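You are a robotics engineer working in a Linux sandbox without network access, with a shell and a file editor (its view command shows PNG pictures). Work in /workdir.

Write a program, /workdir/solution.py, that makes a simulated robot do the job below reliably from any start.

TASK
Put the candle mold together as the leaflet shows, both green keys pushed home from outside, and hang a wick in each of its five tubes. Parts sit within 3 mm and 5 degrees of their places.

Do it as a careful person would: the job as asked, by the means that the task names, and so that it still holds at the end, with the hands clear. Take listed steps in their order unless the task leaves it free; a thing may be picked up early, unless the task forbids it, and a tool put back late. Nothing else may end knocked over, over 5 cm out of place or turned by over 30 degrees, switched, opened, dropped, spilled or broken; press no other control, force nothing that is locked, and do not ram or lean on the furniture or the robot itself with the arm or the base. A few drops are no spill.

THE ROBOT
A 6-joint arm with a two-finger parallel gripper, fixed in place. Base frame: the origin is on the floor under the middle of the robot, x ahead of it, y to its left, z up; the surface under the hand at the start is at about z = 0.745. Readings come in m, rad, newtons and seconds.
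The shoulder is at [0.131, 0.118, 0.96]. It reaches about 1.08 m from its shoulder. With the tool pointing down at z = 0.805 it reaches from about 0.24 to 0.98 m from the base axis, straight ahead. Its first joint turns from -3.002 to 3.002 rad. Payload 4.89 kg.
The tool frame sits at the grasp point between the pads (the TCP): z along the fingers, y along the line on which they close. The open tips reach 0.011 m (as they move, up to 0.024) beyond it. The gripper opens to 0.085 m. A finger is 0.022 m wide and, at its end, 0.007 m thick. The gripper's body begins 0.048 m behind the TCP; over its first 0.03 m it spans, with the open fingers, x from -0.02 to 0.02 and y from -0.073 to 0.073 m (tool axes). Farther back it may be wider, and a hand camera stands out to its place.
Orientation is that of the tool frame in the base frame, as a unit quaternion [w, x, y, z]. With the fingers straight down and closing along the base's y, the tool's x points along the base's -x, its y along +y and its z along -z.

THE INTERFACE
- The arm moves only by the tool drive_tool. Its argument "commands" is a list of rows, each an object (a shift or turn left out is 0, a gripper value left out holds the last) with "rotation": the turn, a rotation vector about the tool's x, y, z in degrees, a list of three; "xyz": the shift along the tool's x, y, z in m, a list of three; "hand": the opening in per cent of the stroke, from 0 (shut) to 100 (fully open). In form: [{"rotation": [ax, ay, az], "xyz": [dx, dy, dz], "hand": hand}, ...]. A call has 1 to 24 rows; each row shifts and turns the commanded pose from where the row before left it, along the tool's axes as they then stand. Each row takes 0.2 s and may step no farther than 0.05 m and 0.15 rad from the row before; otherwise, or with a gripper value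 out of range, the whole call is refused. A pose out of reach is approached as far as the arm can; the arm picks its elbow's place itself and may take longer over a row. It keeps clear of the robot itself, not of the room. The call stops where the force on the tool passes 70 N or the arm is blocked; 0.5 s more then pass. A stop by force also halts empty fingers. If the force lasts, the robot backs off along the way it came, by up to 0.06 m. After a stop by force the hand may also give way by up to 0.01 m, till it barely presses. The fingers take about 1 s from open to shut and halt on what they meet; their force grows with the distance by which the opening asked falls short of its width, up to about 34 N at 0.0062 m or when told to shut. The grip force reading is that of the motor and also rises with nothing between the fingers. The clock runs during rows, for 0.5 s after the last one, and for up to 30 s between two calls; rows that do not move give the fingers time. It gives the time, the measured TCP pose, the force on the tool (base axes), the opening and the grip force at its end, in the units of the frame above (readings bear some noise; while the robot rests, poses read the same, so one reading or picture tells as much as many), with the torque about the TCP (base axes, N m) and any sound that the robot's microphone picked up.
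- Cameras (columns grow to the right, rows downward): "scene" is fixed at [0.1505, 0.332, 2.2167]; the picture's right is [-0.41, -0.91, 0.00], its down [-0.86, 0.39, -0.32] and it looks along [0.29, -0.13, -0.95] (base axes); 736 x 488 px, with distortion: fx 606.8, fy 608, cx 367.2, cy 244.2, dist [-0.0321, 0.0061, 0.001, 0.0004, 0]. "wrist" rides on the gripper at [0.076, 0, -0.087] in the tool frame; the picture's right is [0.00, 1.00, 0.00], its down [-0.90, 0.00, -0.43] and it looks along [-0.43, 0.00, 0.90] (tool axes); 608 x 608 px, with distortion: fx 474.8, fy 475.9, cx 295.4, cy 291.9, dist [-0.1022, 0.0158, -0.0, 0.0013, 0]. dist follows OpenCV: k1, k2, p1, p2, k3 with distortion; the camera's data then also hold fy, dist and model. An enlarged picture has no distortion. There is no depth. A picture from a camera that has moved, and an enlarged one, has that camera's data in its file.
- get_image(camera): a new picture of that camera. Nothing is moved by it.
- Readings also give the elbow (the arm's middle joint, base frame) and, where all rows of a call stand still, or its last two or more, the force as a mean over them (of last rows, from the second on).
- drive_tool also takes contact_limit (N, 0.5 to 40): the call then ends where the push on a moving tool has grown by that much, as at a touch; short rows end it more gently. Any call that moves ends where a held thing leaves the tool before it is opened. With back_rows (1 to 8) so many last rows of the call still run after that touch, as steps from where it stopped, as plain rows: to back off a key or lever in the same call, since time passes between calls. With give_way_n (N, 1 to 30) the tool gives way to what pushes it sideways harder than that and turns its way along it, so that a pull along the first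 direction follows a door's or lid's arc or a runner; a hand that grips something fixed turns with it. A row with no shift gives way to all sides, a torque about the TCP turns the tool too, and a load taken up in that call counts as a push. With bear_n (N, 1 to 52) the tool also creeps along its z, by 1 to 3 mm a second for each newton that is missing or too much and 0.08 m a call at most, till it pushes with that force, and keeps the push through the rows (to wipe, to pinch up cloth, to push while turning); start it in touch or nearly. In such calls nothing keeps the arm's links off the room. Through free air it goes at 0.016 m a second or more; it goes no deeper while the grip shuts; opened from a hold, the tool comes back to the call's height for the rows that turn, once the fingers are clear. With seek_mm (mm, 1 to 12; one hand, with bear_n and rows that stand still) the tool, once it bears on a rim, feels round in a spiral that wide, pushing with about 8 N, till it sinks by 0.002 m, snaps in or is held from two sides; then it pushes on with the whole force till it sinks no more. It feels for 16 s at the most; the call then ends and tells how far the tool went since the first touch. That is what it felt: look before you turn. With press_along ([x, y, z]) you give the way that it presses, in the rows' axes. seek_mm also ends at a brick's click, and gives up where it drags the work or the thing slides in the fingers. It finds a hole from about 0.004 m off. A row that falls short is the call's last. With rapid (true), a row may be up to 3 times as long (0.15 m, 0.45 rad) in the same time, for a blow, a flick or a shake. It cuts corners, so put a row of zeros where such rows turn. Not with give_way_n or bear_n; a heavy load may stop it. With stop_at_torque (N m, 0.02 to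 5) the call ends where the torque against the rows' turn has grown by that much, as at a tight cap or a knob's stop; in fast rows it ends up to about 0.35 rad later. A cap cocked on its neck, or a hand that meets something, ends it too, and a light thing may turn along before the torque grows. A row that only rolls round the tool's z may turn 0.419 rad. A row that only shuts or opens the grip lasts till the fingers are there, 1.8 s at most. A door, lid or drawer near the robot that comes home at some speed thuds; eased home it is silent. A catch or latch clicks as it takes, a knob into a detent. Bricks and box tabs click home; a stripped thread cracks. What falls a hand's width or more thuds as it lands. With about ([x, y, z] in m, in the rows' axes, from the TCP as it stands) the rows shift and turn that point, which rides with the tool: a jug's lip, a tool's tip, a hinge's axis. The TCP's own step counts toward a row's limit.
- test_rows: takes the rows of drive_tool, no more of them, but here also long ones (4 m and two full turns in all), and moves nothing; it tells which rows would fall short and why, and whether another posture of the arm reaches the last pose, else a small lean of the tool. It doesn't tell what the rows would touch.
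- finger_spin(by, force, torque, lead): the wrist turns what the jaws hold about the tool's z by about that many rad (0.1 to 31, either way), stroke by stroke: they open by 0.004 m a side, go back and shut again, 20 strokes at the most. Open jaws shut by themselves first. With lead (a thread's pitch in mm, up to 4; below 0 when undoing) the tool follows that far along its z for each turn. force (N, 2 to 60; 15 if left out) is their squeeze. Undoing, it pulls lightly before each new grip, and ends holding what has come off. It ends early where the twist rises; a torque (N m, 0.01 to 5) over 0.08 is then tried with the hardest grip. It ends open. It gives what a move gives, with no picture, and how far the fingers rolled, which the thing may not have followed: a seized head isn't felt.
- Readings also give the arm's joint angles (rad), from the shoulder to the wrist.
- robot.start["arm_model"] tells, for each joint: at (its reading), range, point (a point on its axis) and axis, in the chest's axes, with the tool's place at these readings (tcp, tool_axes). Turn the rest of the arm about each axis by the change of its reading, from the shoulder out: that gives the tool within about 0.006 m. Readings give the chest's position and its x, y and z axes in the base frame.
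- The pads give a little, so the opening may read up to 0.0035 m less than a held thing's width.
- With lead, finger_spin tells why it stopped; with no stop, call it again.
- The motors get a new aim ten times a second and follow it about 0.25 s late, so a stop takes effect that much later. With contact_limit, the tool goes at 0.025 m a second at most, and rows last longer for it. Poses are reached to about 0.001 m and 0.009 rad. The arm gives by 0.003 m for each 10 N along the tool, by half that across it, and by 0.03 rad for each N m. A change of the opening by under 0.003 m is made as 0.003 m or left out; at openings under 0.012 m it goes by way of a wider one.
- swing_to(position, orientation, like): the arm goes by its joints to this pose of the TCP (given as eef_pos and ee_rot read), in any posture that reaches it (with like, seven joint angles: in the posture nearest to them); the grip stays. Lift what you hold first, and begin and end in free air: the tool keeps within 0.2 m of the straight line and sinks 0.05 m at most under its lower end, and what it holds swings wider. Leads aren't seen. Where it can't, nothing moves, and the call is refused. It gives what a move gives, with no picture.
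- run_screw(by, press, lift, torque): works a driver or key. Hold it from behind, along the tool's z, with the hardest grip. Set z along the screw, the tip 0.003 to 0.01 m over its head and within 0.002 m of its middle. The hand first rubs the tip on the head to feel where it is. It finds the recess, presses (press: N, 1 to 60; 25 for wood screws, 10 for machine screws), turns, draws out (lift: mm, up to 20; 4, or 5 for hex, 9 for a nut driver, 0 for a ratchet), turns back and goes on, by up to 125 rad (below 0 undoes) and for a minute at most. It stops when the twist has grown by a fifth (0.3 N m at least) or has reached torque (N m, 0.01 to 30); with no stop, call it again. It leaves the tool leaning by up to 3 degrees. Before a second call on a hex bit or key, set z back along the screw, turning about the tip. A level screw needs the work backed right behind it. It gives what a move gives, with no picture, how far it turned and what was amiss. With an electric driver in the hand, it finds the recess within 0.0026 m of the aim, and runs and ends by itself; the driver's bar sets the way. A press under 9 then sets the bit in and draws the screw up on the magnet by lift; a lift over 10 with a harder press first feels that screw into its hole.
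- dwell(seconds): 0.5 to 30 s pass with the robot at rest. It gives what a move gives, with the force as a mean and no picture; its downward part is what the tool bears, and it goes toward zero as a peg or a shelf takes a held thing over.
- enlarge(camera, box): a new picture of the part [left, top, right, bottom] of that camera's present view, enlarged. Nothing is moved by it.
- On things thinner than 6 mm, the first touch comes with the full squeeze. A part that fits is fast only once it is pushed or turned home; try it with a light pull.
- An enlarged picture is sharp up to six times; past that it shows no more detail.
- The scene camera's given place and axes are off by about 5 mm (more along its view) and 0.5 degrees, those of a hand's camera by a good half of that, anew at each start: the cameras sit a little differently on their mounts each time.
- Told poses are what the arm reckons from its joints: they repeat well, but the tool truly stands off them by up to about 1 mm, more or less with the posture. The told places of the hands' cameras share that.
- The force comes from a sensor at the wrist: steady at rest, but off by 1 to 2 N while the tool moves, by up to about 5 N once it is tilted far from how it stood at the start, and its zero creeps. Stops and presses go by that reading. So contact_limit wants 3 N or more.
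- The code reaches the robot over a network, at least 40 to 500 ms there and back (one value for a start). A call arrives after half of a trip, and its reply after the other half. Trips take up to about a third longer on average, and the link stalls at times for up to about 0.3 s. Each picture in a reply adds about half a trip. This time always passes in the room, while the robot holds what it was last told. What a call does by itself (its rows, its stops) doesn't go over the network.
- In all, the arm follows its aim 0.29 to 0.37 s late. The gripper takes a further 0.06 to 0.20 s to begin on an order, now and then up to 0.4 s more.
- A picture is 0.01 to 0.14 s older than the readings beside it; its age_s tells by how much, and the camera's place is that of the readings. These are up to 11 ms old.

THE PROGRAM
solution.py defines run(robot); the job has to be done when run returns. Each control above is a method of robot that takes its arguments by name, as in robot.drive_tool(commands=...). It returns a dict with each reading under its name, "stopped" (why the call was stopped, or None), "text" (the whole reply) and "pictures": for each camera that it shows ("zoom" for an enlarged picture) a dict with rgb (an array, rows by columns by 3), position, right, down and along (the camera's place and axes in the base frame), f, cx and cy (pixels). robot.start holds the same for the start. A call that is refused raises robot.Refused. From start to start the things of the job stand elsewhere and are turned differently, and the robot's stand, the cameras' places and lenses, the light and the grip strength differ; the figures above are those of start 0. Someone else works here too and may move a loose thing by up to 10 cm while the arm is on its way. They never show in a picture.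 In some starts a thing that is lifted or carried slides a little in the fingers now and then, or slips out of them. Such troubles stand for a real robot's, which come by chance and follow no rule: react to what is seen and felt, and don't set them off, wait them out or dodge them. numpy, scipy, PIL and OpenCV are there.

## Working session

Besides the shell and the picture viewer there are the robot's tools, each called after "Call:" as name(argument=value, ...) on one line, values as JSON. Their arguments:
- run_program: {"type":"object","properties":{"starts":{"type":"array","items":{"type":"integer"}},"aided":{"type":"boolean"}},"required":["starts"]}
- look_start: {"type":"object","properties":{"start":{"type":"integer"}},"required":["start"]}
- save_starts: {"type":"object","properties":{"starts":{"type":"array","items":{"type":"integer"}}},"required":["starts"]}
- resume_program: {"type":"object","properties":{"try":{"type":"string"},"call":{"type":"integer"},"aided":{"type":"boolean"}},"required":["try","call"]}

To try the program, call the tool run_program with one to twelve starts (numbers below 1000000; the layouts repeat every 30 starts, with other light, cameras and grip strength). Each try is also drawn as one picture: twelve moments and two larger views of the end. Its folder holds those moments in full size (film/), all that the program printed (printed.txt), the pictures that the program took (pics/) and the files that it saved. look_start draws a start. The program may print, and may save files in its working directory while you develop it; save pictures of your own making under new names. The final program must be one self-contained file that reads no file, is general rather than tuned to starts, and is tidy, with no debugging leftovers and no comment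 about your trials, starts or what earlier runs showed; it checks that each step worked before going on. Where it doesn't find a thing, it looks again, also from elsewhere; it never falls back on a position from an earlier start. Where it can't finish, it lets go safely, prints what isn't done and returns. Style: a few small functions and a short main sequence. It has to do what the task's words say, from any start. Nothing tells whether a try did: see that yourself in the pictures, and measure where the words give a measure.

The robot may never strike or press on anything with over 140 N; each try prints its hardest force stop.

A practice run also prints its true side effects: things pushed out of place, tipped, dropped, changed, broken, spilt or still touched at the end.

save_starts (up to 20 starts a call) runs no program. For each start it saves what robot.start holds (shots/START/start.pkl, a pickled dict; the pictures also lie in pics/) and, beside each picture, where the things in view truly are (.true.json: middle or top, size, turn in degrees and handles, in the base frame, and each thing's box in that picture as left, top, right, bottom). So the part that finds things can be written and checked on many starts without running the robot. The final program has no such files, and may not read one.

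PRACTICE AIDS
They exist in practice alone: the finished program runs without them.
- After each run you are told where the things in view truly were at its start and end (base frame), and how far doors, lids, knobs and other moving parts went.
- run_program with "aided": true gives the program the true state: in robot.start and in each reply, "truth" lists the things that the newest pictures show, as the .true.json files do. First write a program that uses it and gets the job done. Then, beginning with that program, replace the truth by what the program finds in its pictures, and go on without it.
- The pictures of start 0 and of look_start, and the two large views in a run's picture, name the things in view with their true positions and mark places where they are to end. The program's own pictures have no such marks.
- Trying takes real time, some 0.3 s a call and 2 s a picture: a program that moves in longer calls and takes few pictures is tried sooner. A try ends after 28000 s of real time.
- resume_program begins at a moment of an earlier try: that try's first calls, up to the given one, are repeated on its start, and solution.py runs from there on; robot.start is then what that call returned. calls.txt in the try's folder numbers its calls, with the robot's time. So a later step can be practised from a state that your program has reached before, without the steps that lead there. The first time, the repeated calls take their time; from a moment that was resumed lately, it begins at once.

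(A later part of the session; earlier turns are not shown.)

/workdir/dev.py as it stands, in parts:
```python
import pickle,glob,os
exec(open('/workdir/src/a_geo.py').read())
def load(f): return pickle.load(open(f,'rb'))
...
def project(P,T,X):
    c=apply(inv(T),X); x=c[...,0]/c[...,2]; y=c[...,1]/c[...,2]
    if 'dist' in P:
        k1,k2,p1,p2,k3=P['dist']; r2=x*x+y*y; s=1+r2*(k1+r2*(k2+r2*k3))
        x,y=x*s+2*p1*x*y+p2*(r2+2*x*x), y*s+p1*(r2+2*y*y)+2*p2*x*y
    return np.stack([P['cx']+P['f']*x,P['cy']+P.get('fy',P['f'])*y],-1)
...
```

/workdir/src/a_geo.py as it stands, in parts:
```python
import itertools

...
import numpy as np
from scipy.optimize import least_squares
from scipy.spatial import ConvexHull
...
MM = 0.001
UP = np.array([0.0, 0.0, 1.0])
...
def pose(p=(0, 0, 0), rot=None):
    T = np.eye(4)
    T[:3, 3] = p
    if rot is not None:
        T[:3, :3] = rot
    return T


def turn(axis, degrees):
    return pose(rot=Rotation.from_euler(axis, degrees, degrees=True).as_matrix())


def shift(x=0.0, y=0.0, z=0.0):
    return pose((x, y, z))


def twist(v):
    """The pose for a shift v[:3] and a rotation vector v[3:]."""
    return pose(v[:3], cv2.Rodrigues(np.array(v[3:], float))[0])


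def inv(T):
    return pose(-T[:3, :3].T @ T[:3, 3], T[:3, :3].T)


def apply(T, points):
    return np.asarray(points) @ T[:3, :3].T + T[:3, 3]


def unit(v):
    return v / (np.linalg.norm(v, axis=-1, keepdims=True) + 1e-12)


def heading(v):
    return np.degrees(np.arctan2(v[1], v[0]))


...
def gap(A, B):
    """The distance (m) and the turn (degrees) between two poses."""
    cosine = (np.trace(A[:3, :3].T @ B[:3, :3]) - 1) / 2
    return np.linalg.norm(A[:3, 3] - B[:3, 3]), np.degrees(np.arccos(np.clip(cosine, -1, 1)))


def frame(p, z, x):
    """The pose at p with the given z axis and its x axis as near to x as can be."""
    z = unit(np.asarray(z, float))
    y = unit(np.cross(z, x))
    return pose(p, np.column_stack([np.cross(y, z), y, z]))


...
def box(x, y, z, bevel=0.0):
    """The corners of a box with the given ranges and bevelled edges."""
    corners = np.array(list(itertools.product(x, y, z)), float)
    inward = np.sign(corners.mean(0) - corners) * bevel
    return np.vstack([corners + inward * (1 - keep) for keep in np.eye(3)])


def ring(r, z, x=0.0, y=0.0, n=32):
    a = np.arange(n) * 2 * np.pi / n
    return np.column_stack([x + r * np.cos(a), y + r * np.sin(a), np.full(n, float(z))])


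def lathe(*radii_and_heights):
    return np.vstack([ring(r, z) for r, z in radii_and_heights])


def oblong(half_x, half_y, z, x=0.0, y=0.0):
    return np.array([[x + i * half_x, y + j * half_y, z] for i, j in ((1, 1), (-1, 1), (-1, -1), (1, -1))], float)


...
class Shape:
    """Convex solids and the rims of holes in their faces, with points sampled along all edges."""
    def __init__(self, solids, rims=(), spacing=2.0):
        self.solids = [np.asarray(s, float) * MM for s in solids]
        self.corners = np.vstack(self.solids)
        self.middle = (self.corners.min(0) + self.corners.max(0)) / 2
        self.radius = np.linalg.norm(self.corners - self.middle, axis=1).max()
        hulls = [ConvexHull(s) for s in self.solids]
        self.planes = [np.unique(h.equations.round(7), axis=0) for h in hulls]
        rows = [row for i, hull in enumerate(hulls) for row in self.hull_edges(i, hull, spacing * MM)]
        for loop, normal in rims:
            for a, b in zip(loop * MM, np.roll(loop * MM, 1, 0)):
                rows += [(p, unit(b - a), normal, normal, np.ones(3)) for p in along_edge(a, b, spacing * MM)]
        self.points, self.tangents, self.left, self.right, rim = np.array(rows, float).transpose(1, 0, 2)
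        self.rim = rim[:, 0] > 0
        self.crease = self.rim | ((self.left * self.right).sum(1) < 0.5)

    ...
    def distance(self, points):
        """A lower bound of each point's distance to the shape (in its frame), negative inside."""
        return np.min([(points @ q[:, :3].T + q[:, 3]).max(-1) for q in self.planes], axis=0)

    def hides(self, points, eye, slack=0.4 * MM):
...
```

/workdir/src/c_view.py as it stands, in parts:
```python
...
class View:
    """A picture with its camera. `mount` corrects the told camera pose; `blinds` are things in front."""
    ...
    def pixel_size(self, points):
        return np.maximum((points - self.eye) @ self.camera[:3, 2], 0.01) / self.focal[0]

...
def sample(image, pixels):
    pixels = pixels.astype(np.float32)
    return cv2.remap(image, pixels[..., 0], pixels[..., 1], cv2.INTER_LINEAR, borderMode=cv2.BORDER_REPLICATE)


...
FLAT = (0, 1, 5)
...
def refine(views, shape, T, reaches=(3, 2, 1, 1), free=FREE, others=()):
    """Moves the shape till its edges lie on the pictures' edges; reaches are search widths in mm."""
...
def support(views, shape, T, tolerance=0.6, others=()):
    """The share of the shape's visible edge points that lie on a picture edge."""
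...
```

View /workdir/v/a.png

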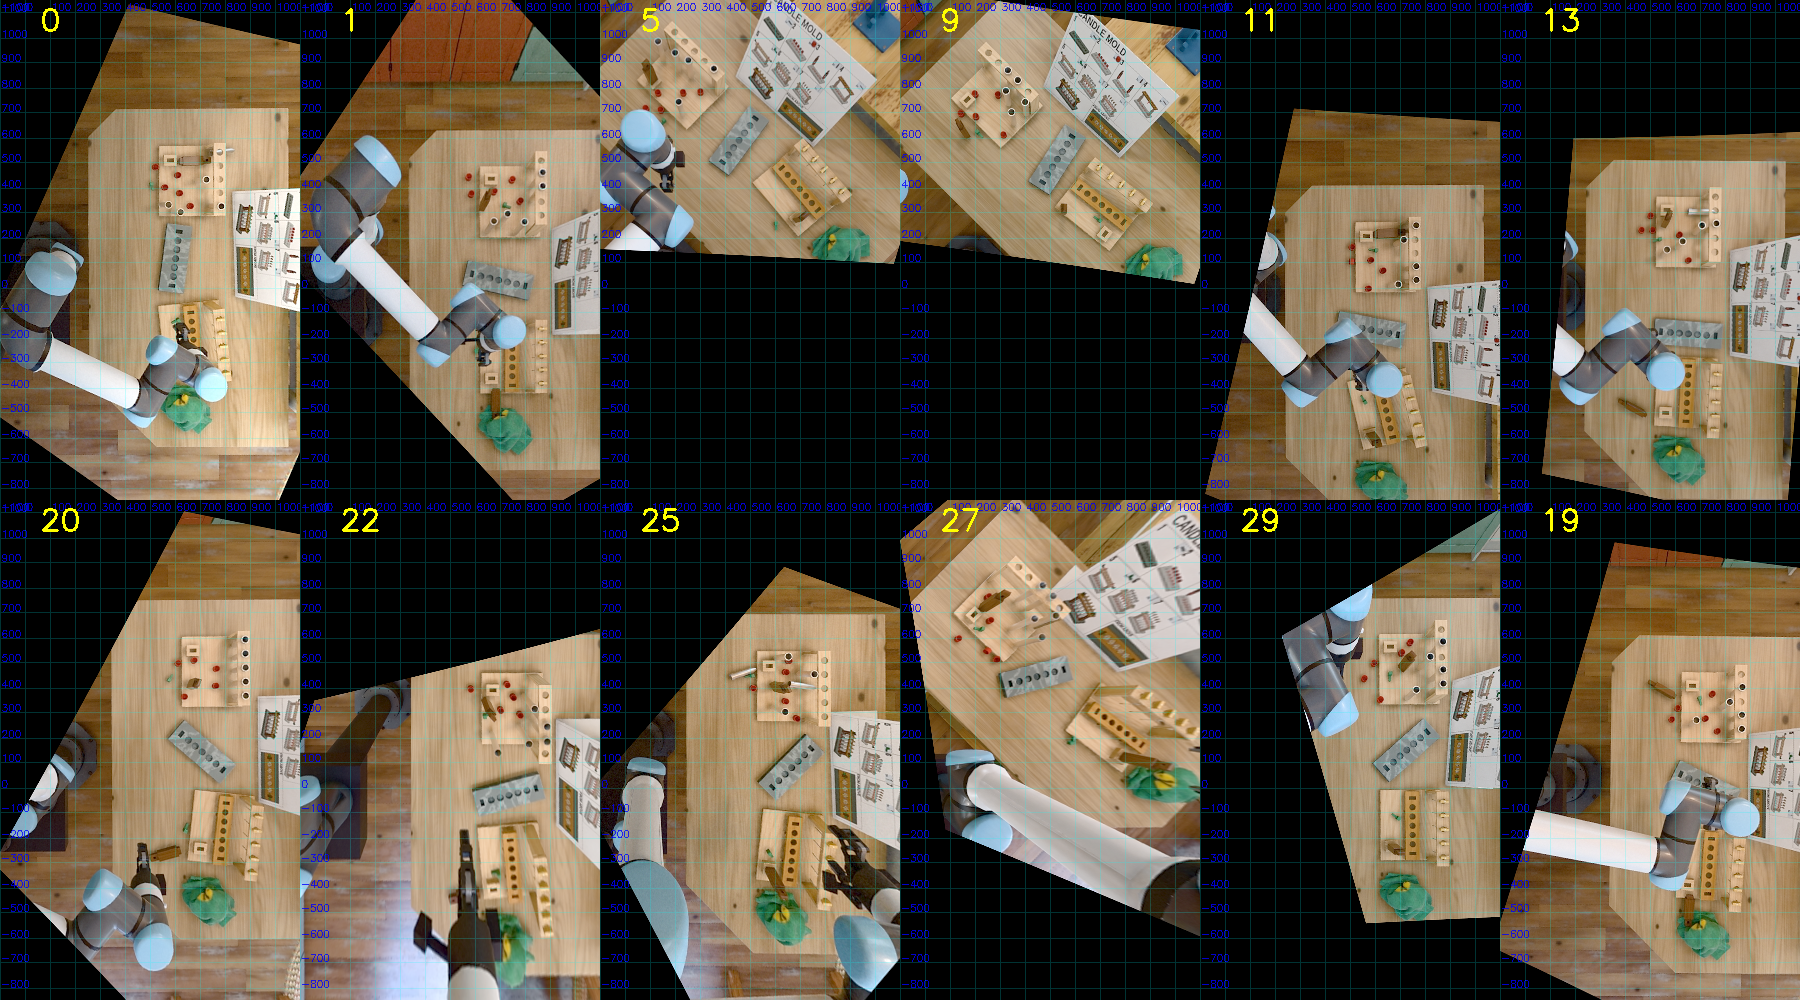

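```bash
cd /workdir
cat > src/b_models.py <<'E'


# ---------------------------------------------------------------- the things of the job

TABLE = 0.745
BOARD = TABLE + 12 * MM
PITCH = (-72, -36, 0, 36, 72)
ENDS = (-108, 108)
RACK = (-100, -50, 0, 50, 100)


def tray(hole, holder):
    """A board with a five-hole rack along its back and a holder for a post; z = 0 is the board's top."""
    return Shape([box((-200, 35), (-140, 140), (-12, 0)), box((-22, 22), (-135, 135), (90, 98)),
                  box((-22, 22), (125, 135), (0, 90)), box((-22, 22), (-135, -125), (0, 90)),
                  box((-185, -135), (holder - 22, holder + 22), (0, 17))],
                 [(ring(hole, 98, 0, y), UP) for y in RACK], 4)


def key_hole(side):
    loop = [(6 * side, y, z) for y, z in ((-4.5, 90), (4.5, 90), (4.5, 99.8), (-4.5, 99.8))]
    return np.array(loop, float), np.array([side, 0.0, 0.0])


SHAPES = {
    "base": Shape([box((-135, 135), (-50, 50), (-18, 0), 1.2)],
                  [(ring(13.2, -1.2, x), UP) for x in PITCH] + [(oblong(7.5, 13.5, 0, x), UP) for x in ENDS], 3),
    "plate": Shape([box((-134, 134), (-28, 28), (-10, 0), 1)],
                   [(ring(12, -1, x), UP) for x in PITCH] + [(oblong(6.6, 13.55, 0, x), UP) for x in ENDS], 3),
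    "cup": Shape([lathe((11.5, 0), (12.5, 1), (12.5, 16))], [(ring(10.8, 16), UP)], 2.5),
    "post": Shape([box((-11, 11), (-18, 18), (0, 80), 0.8),
                   np.vstack([oblong(7, 13, 0), oblong(7, 13, -10), oblong(5, 11, -12)]),
                   np.vstack([oblong(6, 13, 80), oblong(6, 13, 110), oblong(3, 10, 113)])],
                  [key_hole(1), key_hole(-1)], 2),
    "key": Shape([box((-12.4, 0), (-7, 7), (0, 20), 1),
                  np.vstack([box((0, 20), (-4, 4), (0.2, 8.3)), box((20, 22), (-2, 2), (0.2, 6.3))])], spacing=1),
    "tube": Shape([lathe((4, 0), (11, 16), (11, 94)), lathe((13.5, 94), (13.5, 106))], [(ring(11.3, 106), UP)], 3),
    "wick": Shape([box((-15, 15), (-4.5, 4.5), (0, 14.3), 1.5), np.vstack([ring(1.3, 0, n=8), ring(1.3, -85, n=8)])]),
    "tube tray": tray(12, 80),
    "wick tray": tray(10, -80),
    "leaflet": Shape([apply(turn("y", 30), box((0, 3), (-210, 210), (0, 300)))], spacing=8),
}
E
cat > src/d_find.py <<'E'


# ---------------------------------------------------------------- finding things

def level_outline(shape, z):
    """The shape's edge points at the height z, and their directions as doubled complex angles."""
    keep = (np.abs(shape.points[:, 2] - z) < 1.3 * MM) & (np.abs(shape.tangents[:, 2]) < 0.1)
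    weight = np.where(shape.rim[keep], 1.0, 0.7)
    return shape.points[keep, :2] @ (1, 1j), weight * (shape.tangents[keep, :2] @ (1, 1j)) ** 2


def edge_map(view, z, centre, radius, cell):
    """The picture's edges on the level z as doubled complex directions, and the map's corner."""
    ticks = np.arange(-radius, radius, cell)
    x, y = np.meshgrid(centre[0] + ticks, centre[1] + ticks)
    pixels = view.project(np.stack([x, y, np.full_like(x, z)], -1))
    inside = ((pixels > 0) & (pixels < view.size - 1)).all(-1)
    image = cv2.GaussianBlur(sample(view.lab, pixels), (0, 0), 0.8)
    gx, gy = (cv2.Sobel(image, cv2.CV_32F, *d, scale=0.125) for d in ((1, 0), (0, 1)))
    doubled = -((gx + 1j * gy) ** 2).sum(-1)
    return inside * doubled / (np.abs(doubled) + 2.0), complex(x[0, 0], y[0, 0])


def find_outline(view, outline, z, centre, radius, yaws, count, cell=2.5 * MM):
    """The best places (x, y, yaw, score) for a level outline within the radius round the centre."""
    points, directions = outline
    edges, corner = edge_map(view, z, centre, radius, cell)
    size = [fft.next_fast_len(n + int(np.abs(points).max() / cell)) for n in edges.shape]
    spectrum = fft.fft2(edges.astype(np.complex64), size)
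    best, best_yaw = np.zeros(edges.shape), np.zeros(edges.shape)
    for yaw in yaws:
        spin = np.exp(1j * np.radians(yaw))
        cells = np.round(points * spin / cell)
        kernel = np.zeros(size, np.complex64)
        np.add.at(kernel, (cells.imag.astype(int), cells.real.astype(int)), directions * spin ** 2)
        score = fft.ifft2(spectrum * fft.fft2(kernel).conj()).real[:len(edges), :len(edges)]
        best_yaw[score > best] = yaw
        best = np.maximum(best, score)
    rows, columns = np.nonzero((best == cv2.dilate(best, np.ones((7, 7)))) & (best > 0))
    order = np.argsort(-best[rows, columns])[:count]
    return [(corner.real + c * cell, corner.imag + r * cell, best_yaw[r, c], best[r, c] / np.abs(directions).sum())
            for r, c in zip(rows[order], columns[order])]


def find_flat(views, kind, centre, radius, others=()):
    """The pose of the base or of a tray and its support, searched for in the first view."""
    shape = SHAPES[kind]
    z = TABLE - shape.corners[:, 2].min()
    top = shape.corners[:, 2].max()
    found = [(0.0, None)]
    for x, y, yaw, _ in find_outline(views[0], level_outline(shape, top), z + top, centre, radius, range(0, 180, 2), 4):
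        for flip in (0, 180):
            T = refine(views, shape, shift(x, y, z) @ turn("z", yaw + flip), (5, 4, 3, 2), FLAT, others)
            found.append((support(views, shape, T, 1.5, others), T))
    return max(found, key=lambda f: f[0])
E
sed -i 's/^from scipy.optimize import least_squares/from scipy import fft\nfrom scipy.optimize import least_squares/' src/a_geo.py
cat >> dev.py <<'E'
import json,time
exec(open('/workdir/src/b_models.py').read())
exec(open('/workdir/src/d_find.py').read())
def truth(s): return json.load(open(f'/workdir/shots/{s%30}/pics/000_scene.true.json'))['things']
def Rq(q): return Rotation.from_quat([q[1],q[2],q[3],q[0]]).as_matrix()
E
cat > t.py <<'E'
from dev import *
Ms=[]
for s in range(30):
    d=load(f'shots/{s}/start.pkl'); v=View(d['pictures']['scene']); t=truth(s)
    M=inv(pose(d['eef_pos'],Rq(d['ee_rot'])))@View(d['pictures']['wrist']).told; Ms.append(np.r_[M[:3,3]*1000,Rotation.from_matrix(M[:3,:3]).as_euler('xyz',degrees=True)])
    g=lambda n:np.array([x['centre'] for x in t if n in x['name']])
    out=[];t0=time.time()
    for kind,ref in (('base',g('base')[0]),('tube tray',g('tube').mean(0)),('wick tray',g('wick').mean(0))):
        sc,T=find_flat([v],kind,(0.5,0.15),0.8)
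        out.append('%s %.2f d%3d y%4d'%(kind[:4],sc,1000*np.linalg.norm(T[:2,3]-ref[:2]),heading(T[:3,0])))
    print(s,' | '.join(out),'%.1fs'%(time.time()-t0))
print(np.mean(Ms,0),np.std(Ms,0))
E
python3 t.py
```

```text
0 base 0.96 d 12 y  82 | tube 0.83 d 91 y   0 | wick 0.77 d623 y   0 5.0s
1 base 0.84 d 17 y -12 | tube 0.73 d104 y   0 | wick 0.68 d638 y   0 4.8s
2 base 0.95 d  3 y 153 | tube 0.67 d 46 y   0 | wick 0.60 d637 y   0 4.7s
3 base 0.86 d 11 y   8 | tube 0.81 d 76 y  -1 | wick 0.72 d615 y  -1 4.8s
4 base 0.94 d  9 y -18 | tube 0.67 d 20 y   0 | wick 0.61 d599 y   0 5.0s
5 base 0.86 d  7 y  53 | tube 0.69 d 65 y  45 | wick 0.74 d  8 y  40 5.3s
6 base 0.89 d  6 y 156 | tube 0.78 d 47 y  -4 | wick 0.70 d600 y  -4 5.3s
7 base 0.84 d  8 y 156 | tube 0.84 d 81 y   0 | wick 0.75 d640 y   0 5.3s
8 base 0.66 d  4 y  84 | tube 0.65 d 47 y  44 | wick 0.75 d  4 y  45 5.2s
9 base 0.95 d 12 y  57 | tube 0.71 d 68 y  45 | wick 0.71 d 10 y  51 5.5s
10 base 0.56 d302 y  94 | tube 0.70 d 82 y   0 | wick 0.64 d622 y   0 5.3s
11 base 0.69 d  3 y 169 | tube 0.79 d 31 y   0 | wick 0.72 d588 y   0 5.6s
12 base 0.95 d 12 y 174 | tube 0.70 d100 y   0 | wick 0.65 d589 y   0 7.0s
13 base 0.85 d  3 y 175 | tube 0.76 d 75 y   0 | wick 0.66 d640 y   0 8.7s
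14 base 0.65 d  5 y  29 | tube 0.68 d 82 y   0 | wick 0.62 d631 y   0 10.9s
15 base 0.57 d452 y  90 | tube 0.71 d 56 y   0 | wick 0.65 d627 y   0 7.6s
16 base 0.50 d323 y  91 | tube 0.77 d 92 y   0 | wick 0.68 d637 y   0 6.2s
17 base 0.90 d  3 y  36 | tube 0.82 d 66 y   0 | wick 0.74 d602 y   0 6.8s
18 base 0.97 d 15 y 101 | tube 0.70 d 90 y   0 | wick 0.64 d633 y   0 6.3s
19 base 0.59 d314 y  86 | tube 0.84 d 53 y   0 | wick 0.75 d630 y   0 7.0s
20 base 0.93 d  6 y 139 | tube 0.79 d  5 y   0 | wick 0.69 d625 y   0 5.2s
21 base 0.53 d481 y  89 | tube 0.64 d 46 y   0 | wick 0.57 d629 y   0 5.2s
22 base 0.97 d  2 y  15 | tube 0.74 d568 y   5 | wick 0.79 d  2 y   5 6.3s
23 base 0.64 d481 y -91 | tube 0.82 d 77 y   0 | wick 0.67 d573 y   0 5.6s
24 base 0.57 d  2 y 107 | tube 0.75 d 66 y   1 | wick 0.68 d619 y   1 5.7s
25 base 0.97 d 11 y  44 | tube 0.77 d126 y   0 | wick 0.63 d634 y   0 5.7s
26 base 0.93 d 12 y 147 | tube 0.77 d 57 y   1 | wick 0.68 d616 y   1 5.5s
27 base 0.96 d  8 y  15 | tube 0.74 d 89 y  45 | wick 0.67 d 12 y  53 5.4s
28 base 0.60 d331 y  90 | tube 0.62 d628 y   0 | wick 0.48 d587 y   0 5.2s
29 base 0.70 d  6 y  41 | tube 0.70 d 49 y   0 | wick 0.72 d  4 y   0 6.3s
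[ 76.23  -0.05 -86.62 -25.49   0.03  90.01] [0.45 0.44 0.16 0.07 0.07 0.06]
```

```bash
cd /workdir
cat >> src/b_models.py <<'E'


# ---------------------------------------------------------------- the hand

LENS = shift(76.3 * MM, 0, -86.6 * MM) @ turn("z", 90) @ turn("x", -25.49)
STROKE = 85 * MM


def fingertip(width):
    """How far the fingertips reach beyond the TCP at this opening."""
    return (np.sqrt(57.5 ** 2 - (width / MM / 2 - 5.7) ** 2) - 33) * MM


def prism(half_x, *corners):
    return np.array([(x, y, z) for x in (-half_x, half_x) for y, z in corners], float)


@functools.lru_cache(maxsize=None)
def hand_shape(width_mm, fingers_only=False):
    h, t = width_mm / 2, fingertip(width_mm * MM) / MM
    finger = [box((-11, 11), (h, h + 7), (t - 38, t)),
              prism(8, (h + 7, t - 5), (h + 12.5, t - 9), (h + 12.5, t - 40), (h + 7, t - 40)),
              prism(20, (h + 1, t - 40), (h + 7, t - 35), (h + 14, t - 40), (20, -80), (7, -77)),
              prism(14, (h + 10, t - 35), (h + 28, t - 40), (h + 33, t - 46), (69, -65), (69, -93), (30, -90))]
    solids = finger + [s * (1, -1, 1) for s in finger]
    solids.append(prism(21, (-22, -48), (22, -48), (44, -75), (44, -90), (-44, -90), (-44, -75)))
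    if not fingers_only:
        solids += [np.vstack([ring(41, z, n=12) for z in (-80, -200)]), box((-52, -20), (-19, 19), (-117, -76)),
                   box((60, 101), (-17, 17), (-124, -78)), box((35, 60), (-7, 7), (-125, -98))]
    return Shape(solids, spacing=6)


def hand_at(width, fingers_only=False):
    return hand_shape(int(round(width / MM)), fingers_only)
E
sed -i 's/^import itertools/import copy\nimport functools\nimport itertools/' src/a_geo.py
python3 - <<'E'
s=open('/workdir/src/a_geo.py').read()
s=s.replace('''        self.planes = [np.unique(h.equations.round(7), axis=0) for h in hulls]
''','''        self.planes = [np.unique(h.equations.round(7), axis=0) for h in hulls]
        self.faces = np.vstack(self.planes).T.astype(np.float32)
        self.firsts = np.cumsum([0] + [len(q) for q in self.planes[:-1]])
''')
s=s.replace('''        return np.min([(points @ q[:, :3].T + q[:, 3]).max(-1) for q in self.planes], axis=0)
''','''        heights = self.faces[:3].T @ points.T.astype(np.float32) + self.faces[3][:, None]
        return np.min([part.max(0) for part in np.split(heights, self.firsts[1:])], axis=0)

    def grown(self, margin):
        """A copy that hides what lies within the margin, too."""
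        other = copy.copy(self)
        other.planes = [q - (0, 0, 0, margin) for q in self.planes]
        other.radius = self.radius + 2 * margin
        return other
''')
open('/workdir/src/a_geo.py','w').write(s)
E
cat > src/e_arm.py <<'E'


# ---------------------------------------------------------------- the arm

def between(A, B, step, degrees=8.0):
    """Evenly spaced poses on the straight way from A to B, without A."""
    distance, rotation = gap(A, B)
    count = int(max(1, np.ceil(distance / step), np.ceil(rotation / degrees)))
    spin = Rotation.from_matrix(A[:3, :3].T @ B[:3, :3]).as_rotvec()
    return [pose(A[:3, 3] + s * (B[:3, 3] - A[:3, 3]), A[:3, :3] @ cv2.Rodrigues(s * spin)[0])
            for s in np.arange(1, count + 1) / count]


class Kinematics:
    """The arm's joints, as robot.start describes them."""

    def __init__(self, start):
        model = start["arm_model"]
        self.used = [i for i, axis in enumerate(model["axis"]) if np.any(axis)]
        chest = np.array(start["chest position"], float)
        self.rest, self.limits, axes, points = (np.array(model[k], float)[self.used]
                                                for k in ("at", "range", "axis", "point"))
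        self.axes, self.points = unit(axes), points + chest
        self.tool = frame(chest + model["tcp"], model["tool_axes"][2], model["tool_axes"][0])

    def forward(self, q):
        """The tool's pose, and each joint's point and axis."""
        T, points, axes = np.eye(4), [], []
        for point, axis, change in zip(self.points, self.axes, q - self.rest):
            points.append(apply(T, point))
            axes.append(T[:3, :3] @ axis)
            rot = cv2.Rodrigues(axis * change)[0]
            T = T @ pose(point - rot @ point, rot)
        return T @ self.tool, np.array(points), np.array(axes)

    def solve(self, T):
        """Joint angles for the pose in the start's kind of posture, or None if it is out of easy reach."""
        swing = heading(T[:3, 3] - self.points[0]) - heading(self.tool[:3, 3] - self.points[0])
        roll = heading(T[:3, 1]) - heading(self.tool[:3, 1]) - swing
        q = self.rest + np.radians([swing, 0, 0, 0, 0, -roll])
        for _ in range(25):
            now, points, axes = self.forward(q)
            error = np.r_[T[:3, 3] - now[:3, 3], cv2.Rodrigues(T[:3, :3] @ now[:3, :3].T)[0].ravel()]
            if np.abs(error).max() < 2e-4:
                q[5] = (q[5] + np.pi) % (2 * np.pi) - np.pi
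                inside = (q > self.limits[:, 0] + 0.12).all() and (q < self.limits[:, 1] - 0.12).all()
                return q if inside and q[2] > 0.3 and abs(np.sin(q[4])) > 0.4 else None
            J = np.hstack([np.cross(axes, now[:3, 3] - points), axes]).T
            step = J.T @ np.linalg.solve(J @ J.T + 1e-4 * np.eye(6), error)
            q = q + step / max(1.0, np.abs(step).max() / 0.5)
        return None

    def spheres(self, q):
        """The middles of balls, 6 cm in radius, that cover the forearm and the wrist."""
        T, points, _ = self.forward(q)
        chain = [points[2], points[3], points[4], apply(T, (0, 0, -0.242))]
        return np.vstack([np.linspace(a, b, n) for a, b, n in zip(chain, chain[1:], (8, 4, 4))])


class Arm:
    """Moves the hand and takes pictures. Poses are those of the wrist camera's reckoning."""

    def __init__(self, robot):
        self.robot = robot
        self.joints = Kinematics(robot.start)
        self.mount = np.eye(4)
        self.offsets = [np.zeros(6)]
        self.note(robot.start)

    def note(self, reply):
        w, x, y, z = reply["ee_rot"]
        self.reading = pose(reply["eef_pos"], Rotation.from_quat([x, y, z, w]).as_matrix())
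        bias = twist(np.mean(self.offsets[-12:], axis=0))
        self.hand = pose(self.reading[:3, 3] + bias[:3, 3], bias[:3, :3] @ self.reading[:3, :3])
        self.q = np.array(reply["joint angles"])[self.joints.used]
        self.width, self.force, self.stopped = reply["width"], np.array(reply["contact_force"]), reply["stopped"]
        return reply

    def follow(self, path, step=45 * MM, **options):
        """Drives through the poses; returns False if something stopped the hand."""
        poses = [T for A, B in zip([self.hand, *path], path) for T in between(A, B, step)]
        while poses:
            batch = between(self.hand, poses[0], 48 * MM, 8.4) + poses[1:]
            batch, poses = batch[:24], batch[24:]
            moves = [inv(A) @ B for A, B in zip([self.hand, *batch], batch)]
            self.note(self.robot.drive_tool(commands=[
                {"xyz": M[:3, 3].tolist(), "rotation": Rotation.from_matrix(M[:3, :3]).as_rotvec(True).tolist()}
                for M in moves], **options))
            if self.stopped:
                return False
        return True

    def grip(self, width):
        row = {"hand": float(np.clip(100 * width / STROKE, 0, 100))}
        self.note(self.robot.drive_tool(commands=[row, {}]))
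        return self.width

    def view(self, picture):
        view = View(picture, self.mount)
        self.hand = view.told @ inv(LENS)
        view.blinds = [(hand_at(self.width, True).grown(1.5 * MM), self.hand)]
        return view

    def look(self):
        view = self.view(self.robot.get_image(camera="wrist")["pictures"]["wrist"])
        spin = cv2.Rodrigues(self.hand[:3, :3] @ self.reading[:3, :3].T)[0].ravel()
        self.offsets.append(np.r_[self.hand[:3, 3] - self.reading[:3, 3], spin])
        return view

    def zoom(self, view, points, margin=8 * MM):
        """An enlarged picture of the part of the present view that holds the points."""
        pixels = view.project(points)
        half = np.ptp(pixels, axis=0).max() / 2 + margin / view.pixel_size(points).min()
        half = int(np.clip(half, view.size[0] / 12, view.size[0] / 2))
        u, v = np.clip((pixels.min(0) + pixels.max(0)) / 2, half, view.size - half).astype(int).tolist()
        reply = self.robot.enlarge(camera="wrist", box=[u - half, v - half, u + half, v + half])
        return self.view(reply["pictures"]["zoom"])


def tool_down(bearing, pitch=0.0):
    """Fingers down, the camera looking toward the bearing; pitch swings the fingers that way, too."""
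    return turn("z", bearing) @ turn("y", 180 - pitch)


def viewpoint(target, bearing, slant, distance):
    """The hand's pose for seeing the target from `slant` degrees off the vertical."""
    T = tool_down(bearing, slant - 15)
    sight = T[:3, :3] @ (-np.sin(np.radians(15)), 0, np.cos(np.radians(15)))
    return pose(np.asarray(target) - distance * sight - T[:3, :3] @ LENS[:3, 3], T[:3, :3])
E
cat > build.sh <<'E'
#!/bin/bash
# usage: build.sh [extra files]  -> solution.py
cd /workdir; cat src/[a-y]_*.py "$@" > solution.py; python3 -c "import ast;ast.parse(open('/workdir/solution.py').read())"
E
chmod +x build.sh
cat > collect.py <<'E'

import pickle
class Rec:
    def __init__(s,r): s.r=r; s.start=r.start; s.Refused=r.Refused
    def __getattr__(s,n):
        def f(**k):
            o=getattr(s.r,n)(**k)
            if o.get('pictures'): s.last=list(o['pictures'].values())[0]
            return o
        return f
def save(r,a,name):
    P=dict(r.last); P['width']=a.width; P['reading']=a.reading
    P['png']=cv2.imencode('.png',P.pop('rgb'))[1]; pickle.dump(P,open(name+'.pkl','wb'))
def go(a,T):
    q=a.joints.solve(T)
    if q is None: return False
    n=int(np.abs(q-a.q).max()/0.2)+2
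    path=[a.joints.forward(x)[0] for x in np.linspace(a.q,q,n)[1:-1]]
    ok=a.follow(path+[T])
    if not ok or gap(a.hand,T)[0]>0.003: print('off',a.stopped,gap(a.hand,T))
    return True
def run(robot):
    r=Rec(robot); a=Arm(r)
    T=robot.start['truth']
    if isinstance(T,dict): T=T.get('things',T)
    g=lambda n:np.array([t['centre'] for t in T if n in t['name']])
    B=g('base')[0]; B[2]=0.763; b=heading(B); rad=np.hypot(*B[:2])
    a.follow([shift(z=max(0,1.1-a.hand[2,3]))@a.hand])
    def shot(name,X,opts):
        for o in opts:
            if go(a,viewpoint(X,*o)):
                v=a.look(); save(r,a,name); return v
        print('no view',name)
    ov={}
    for i,da in enumerate((-26,0,26)):
        ov[i]=shot(f'O{i}',apply(turn('z',da),B),[(b+da,s,0.55) for s in (15,22,30)])
    side=apply(turn('z',b),(0,0.08,0))
    for i,(X,db,s) in enumerate(((B+side,0,10),(B-side,0,10),(B,-85,10),(B,0,42),(B,85,10),(B,160,5))):
        shot(f'B{i}',X,[(b+db,s,0.34),(b+db,s+10,0.34),(b+db*0.8,s,0.34)])
    go(a,viewpoint(B,b,15,0.45))
    w=[t for t in T if 'wick' in t['name']]
    R=shift(*g('wick').mean(0)[:2],BOARD)@turn('z',w[0]['yaw'])
    L=np.vstack([g('cup'),g('tube')]); L=(L.min(0)+L.max(0))/2
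    c=[find_flat([ov[i]],'tube tray',L,0.3) for i in (2,)]; sc,L=max(c,key=lambda x:x[0]); print('tube tray',sc,L[:3,3])
    for n,F in (('L',L),('R',R)):
        y=heading(F[:3,0])
        shot(n+'0',apply(F,(-0.08,0,0.02)),[(y,s,0.45) for s in (8,15,22,30,38)])
        shot(n+'1',apply(F,(-0.13,0,0.02)),[(y-40,s,0.45) for s in (38,45)])
        shot(n+'2',apply(F,(-0.13,0,0.02)),[(y+40,s,0.45) for s in (38,45)])
        shot(n+'3',apply(F,(-0.22,0,0.02)),[(y,s,0.45) for s in (15,22,30)])
E
./build.sh collect.py; cat > t.py <<'E'
exec(open('solution.py').read())
import time
for s in (0,5,20):
    d=pickle.load(open(f'shots/{s}/start.pkl','rb')); k=Kinematics(d)
    t0=time.time()
    for x in (0.4,0.7,0.9,0.97,1.0):
        print(x,[None if (q:=k.solve(shift(x,0.1,0.8)@tool_down(b,p))) is None else np.round(q,1).tolist() for b,p in ((0,0),(120,45))])
    print(time.time()-t0); print(np.round(k.spheres(k.rest)[[0,7,11,15]],3).tolist(),k.tool[:3,3])
    break
t0=time.time(); h=hand_at(0.04); print(time.time()-t0,len(h.points),h.faces.shape,[ (n,len(s.points),s.faces.shape[1]) for n,s in SHAPES.items()])
E
python3 t.py
```

```text
0.4 [[-0.1, 0.1, 2.5, 2.6, 1.6, -0.1], [-0.4, 0.3, 2.3, 1.9, 1.1, -2.7]]
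0.7 [[-0.1, 0.6, 1.7, 2.3, 1.6, -0.1], [-0.3, 0.8, 1.4, 1.6, 1.0, -2.5]]
0.9 [[-0.0, 1.0, 0.9, 1.9, 1.6, -0.0], None]
0.97 [None, None]
1.0 [None, None]
0.09178328514099121
[[0.026, 0.029, 1.383], [0.351, -0.168, 1.284], [0.417, -0.059, 1.284], [0.502, -0.111, 1.285]] [ 0.5024 -0.1112  1.0426]
0.1488509178161621 817 (4, 94) [('base', 1256, 26), ('plate', 1116, 26), ('cup', 352, 66), ('post', 824, 46), ('key', 482, 35), ('tube', 1312, 100), ('wick', 552, 36), ('tube tray', 1216, 30), ('wick tray', 1216, 30), ('leaflet', 364, 6)]
```

Call:
run_program(starts=[1,20,27], aided=true)

```text
start 1: the program ran to its end; ended at 63 s after 36 calls; force stops 0; side effects: none; picture: runs/007_start1/film.png
truly, at the start (base frame, m): soapstone mold base middle [0.691, 0.008, 0.754], turned -13.0 degrees; rubber tip cup middle [0.586, 0.351, 0.753], turned -153.0 degrees; tin candle tube middle [0.643, 0.195, 0.81], turned -101.0 degrees; waxed wick middle [0.82, -0.2, 0.82], turned 0.0 degrees; rubber tip cup middle [0.744, 0.4, 0.765], turned -14.0 degrees; tin candle tube middle [0.82, 0.37, 0.814], turned -90.0 degrees; waxed wick middle [0.82, -0.25, 0.82], turned 0.0 degrees; rubber tip cup middle [0.576, 0.418, 0.753], turned -164.0 degrees; tin candle tube middle [0.82, 0.32, 0.814], turned -90.0 degrees; waxed wick middle [0.82, -0.3, 0.82], turned 0.0 degrees; rubber tip cup middle [0.673, 0.354, 0.765], turned 55.0 degrees; tin candle tube middle [0.755, 0.192, 0.81], turned -155.0 degrees; waxed wick middle [0.82, -0.35, 0.82], turned 0.0 degrees; rubber tip cup middle [0.775, 0.316, 0.765], turned 54.0 degrees; tin candle tube middle [0.693, 0.222, 0.81], turned 116.0 degrees; waxed wick middle [0.82, -0.4, 0.82], turned 0.0 degrees
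truly, at the end (base frame, m): soapstone mold base middle [0.691, 0.008, 0.754], turned -13.0 degrees; rubber tip cup middle [0.586, 0.351, 0.753], turned -153.0 degrees; tin candle tube middle [0.643, 0.195, 0.81], turned -101.0 degrees; waxed wick middle [0.82, -0.2, 0.82], turned 0.0 degrees; rubber tip cup middle [0.744, 0.4, 0.765], turned -14.0 degrees; tin candle tube middle [0.82, 0.37, 0.814], turned -90.0 degrees; waxed wick middle [0.82, -0.25, 0.82], turned 0.0 degrees; rubber tip cup middle [0.576, 0.418, 0.753], turned -164.0 degrees; tin candle tube middle [0.82, 0.32, 0.814], turned -90.0 degrees; waxed wick middle [0.82, -0.3, 0.82], turned 0.0 degrees; rubber tip cup middle [0.673, 0.354, 0.765], turned 55.0 degrees; tin candle tube middle [0.755, 0.192, 0.81], turned -155.0 degrees; waxed wick middle [0.82, -0.35, 0.82], turned 0.0 degrees; rubber tip cup middle [0.775, 0.316, 0.765], turned 54.0 degrees; tin candle tube middle [0.693, 0.222, 0.81], turned 116.0 degrees; waxed wick middle [0.82, -0.4, 0.82], turned 0.0 degrees
tube tray 0.6903949 [0.82133499 0.31923021 0.757     ]

start 20: the program ran to its end; ended at 71 s after 36 calls; force stops 0; side effects: none; picture: runs/007_start20/film.png
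truly, at the start (base frame, m): soapstone mold base middle [0.696, 0.152, 0.754], turned -41.0 degrees; rubber tip cup middle [0.75, 0.412, 0.765], turned -176.0 degrees; tin candle tube middle [0.82, 0.57, 0.814], turned -90.0 degrees; waxed wick middle [0.862, -0.061, 0.82], turned -6.0 degrees; rubber tip cup middle [0.753, 0.479, 0.765], turned 25.0 degrees; tin candle tube middle [0.82, 0.52, 0.814], turned -90.0 degrees; waxed wick middle [0.857, -0.111, 0.82], turned -6.0 degrees; rubber tip cup middle [0.666, 0.512, 0.765], turned -8.0 degrees; tin candle tube middle [0.82, 0.47, 0.814], turned -90.0 degrees; waxed wick middle [0.851, -0.16, 0.82], turned -6.0 degrees; rubber tip cup middle [0.605, 0.504, 0.753], turned -164.0 degrees; tin candle tube middle [0.82, 0.42, 0.814], turned -90.0 degrees; waxed wick middle [0.846, -0.21, 0.82], turned -6.0 degrees; rubber tip cup middle [0.627, 0.37, 0.765], turned 94.0 degrees; tin candle tube middle [0.82, 0.37, 0.814], turned -90.0 degrees; waxed wick middle [0.84, -0.26, 0.82], turned -6.0 degrees
truly, at the end (base frame, m): soapstone mold base middle [0.696, 0.152, 0.754], turned -41.0 degrees; rubber tip cup middle [0.75, 0.412, 0.765], turned -176.0 degrees; tin candle tube middle [0.82, 0.57, 0.814], turned -90.0 degrees; waxed wick middle [0.862, -0.061, 0.82], turned -6.0 degrees; rubber tip cup middle [0.753, 0.479, 0.765], turned 25.0 degrees; tin candle tube middle [0.82, 0.52, 0.814], turned -90.0 degrees; waxed wick middle [0.857, -0.111, 0.82], turned -6.0 degrees; rubber tip cup middle [0.666, 0.512, 0.765], turned -8.0 degrees; tin candle tube middle [0.82, 0.47, 0.814], turned -90.0 degrees; waxed wick middle [0.851, -0.16, 0.82], turned -6.0 degrees; rubber tip cup middle [0.605, 0.504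, 0.753], turned -164.0 degrees; tin candle tube middle [0.82, 0.42, 0.814], turned -90.0 degrees; waxed wick middle [0.846, -0.21, 0.82], turned -6.0 degrees; rubber tip cup middle [0.627, 0.37, 0.765], turned 94.0 degrees; tin candle tube middle [0.82, 0.37, 0.814], turned -90.0 degrees; waxed wick middle [0.84, -0.26, 0.82], turned -6.0 degrees
tube tray 0.43624994 [0.82178807 0.47164578 0.757     ]

start 27: the program ran to its end; ended at 65 s after 37 calls; force stops 0; side effects: none; picture: runs/007_start27/film.png
truly, at the start (base frame, m): soapstone mold base middle [0.438, 0.439, 0.754], turned 15.0 degrees; rubber tip cup middle [0.243, 0.75, 0.765], turned 69.0 degrees; tin candle tube middle [0.402, 0.635, 0.81], turned 107.0 degrees; waxed wick middle [0.71, 0.361, 0.82], turned 53.0 degrees; rubber tip cup middle [0.133, 0.591, 0.753], turned -103.0 degrees; tin candle tube middle [0.33, 0.625, 0.81], turned 73.0 degrees; waxed wick middle [0.75, 0.331, 0.82], turned 53.0 degrees; rubber tip cup middle [0.25, 0.658, 0.765], turned 82.0 degrees; tin candle tube middle [0.354, 0.735, 0.814], turned -45.0 degrees; waxed wick middle [0.79, 0.301, 0.82], turned 53.0 degrees; rubber tip cup middle [0.246, 0.542, 0.757], turned -47.0 degrees; tin candle tube middle [0.389, 0.7, 0.814], turned -45.0 degrees; waxed wick middle [0.83, 0.271, 0.82], turned 53.0 degrees; rubber tip cup middle [0.283, 0.508, 0.759], turned -91.0 degrees; tin candle tube middle [0.354, 0.562, 0.81], turned -69.0 degrees; waxed wick middle [0.87, 0.241, 0.82], turned 53.0 degrees
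truly, at the end (base frame, m): soapstone mold base middle [0.438, 0.439, 0.754], turned 15.0 degrees; rubber tip cup middle [0.243, 0.75, 0.765], turned 69.0 degrees; tin candle tube middle [0.402, 0.635, 0.81], turned 107.0 degrees; waxed wick middle [0.71, 0.361, 0.82], turned 53.0 degrees; rubber tip cup middle [0.133, 0.591, 0.753], turned -103.0 degrees; tin candle tube middle [0.33, 0.625, 0.81], turned 73.0 degrees; waxed wick middle [0.75, 0.331, 0.82], turned 53.0 degrees; rubber tip cup middle [0.25, 0.658, 0.765], turned 82.0 degrees; tin candle tube middle [0.354, 0.735, 0.814], turned -45.0 degrees; waxed wick middle [0.79, 0.301, 0.82], turned 53.0 degrees; rubber tip cup middle [0.246, 0.542, 0.757], turned -47.0 degrees; tin candle tube middle [0.389, 0.7, 0.814], turned -45.0 degrees; waxed wick middle [0.83, 0.271, 0.82], turned 53.0 degrees; rubber tip cup middle [0.283, 0.508, 0.759], turned -91.0 degrees; tin candle tube middle [0.354, 0.562, 0.81], turned -69.0 degrees; waxed wick middle [0.87, 0.241, 0.82], turned 53.0 degrees
tube tray 0.58090377 [0.35354176 0.73225716 0.757     ]
```

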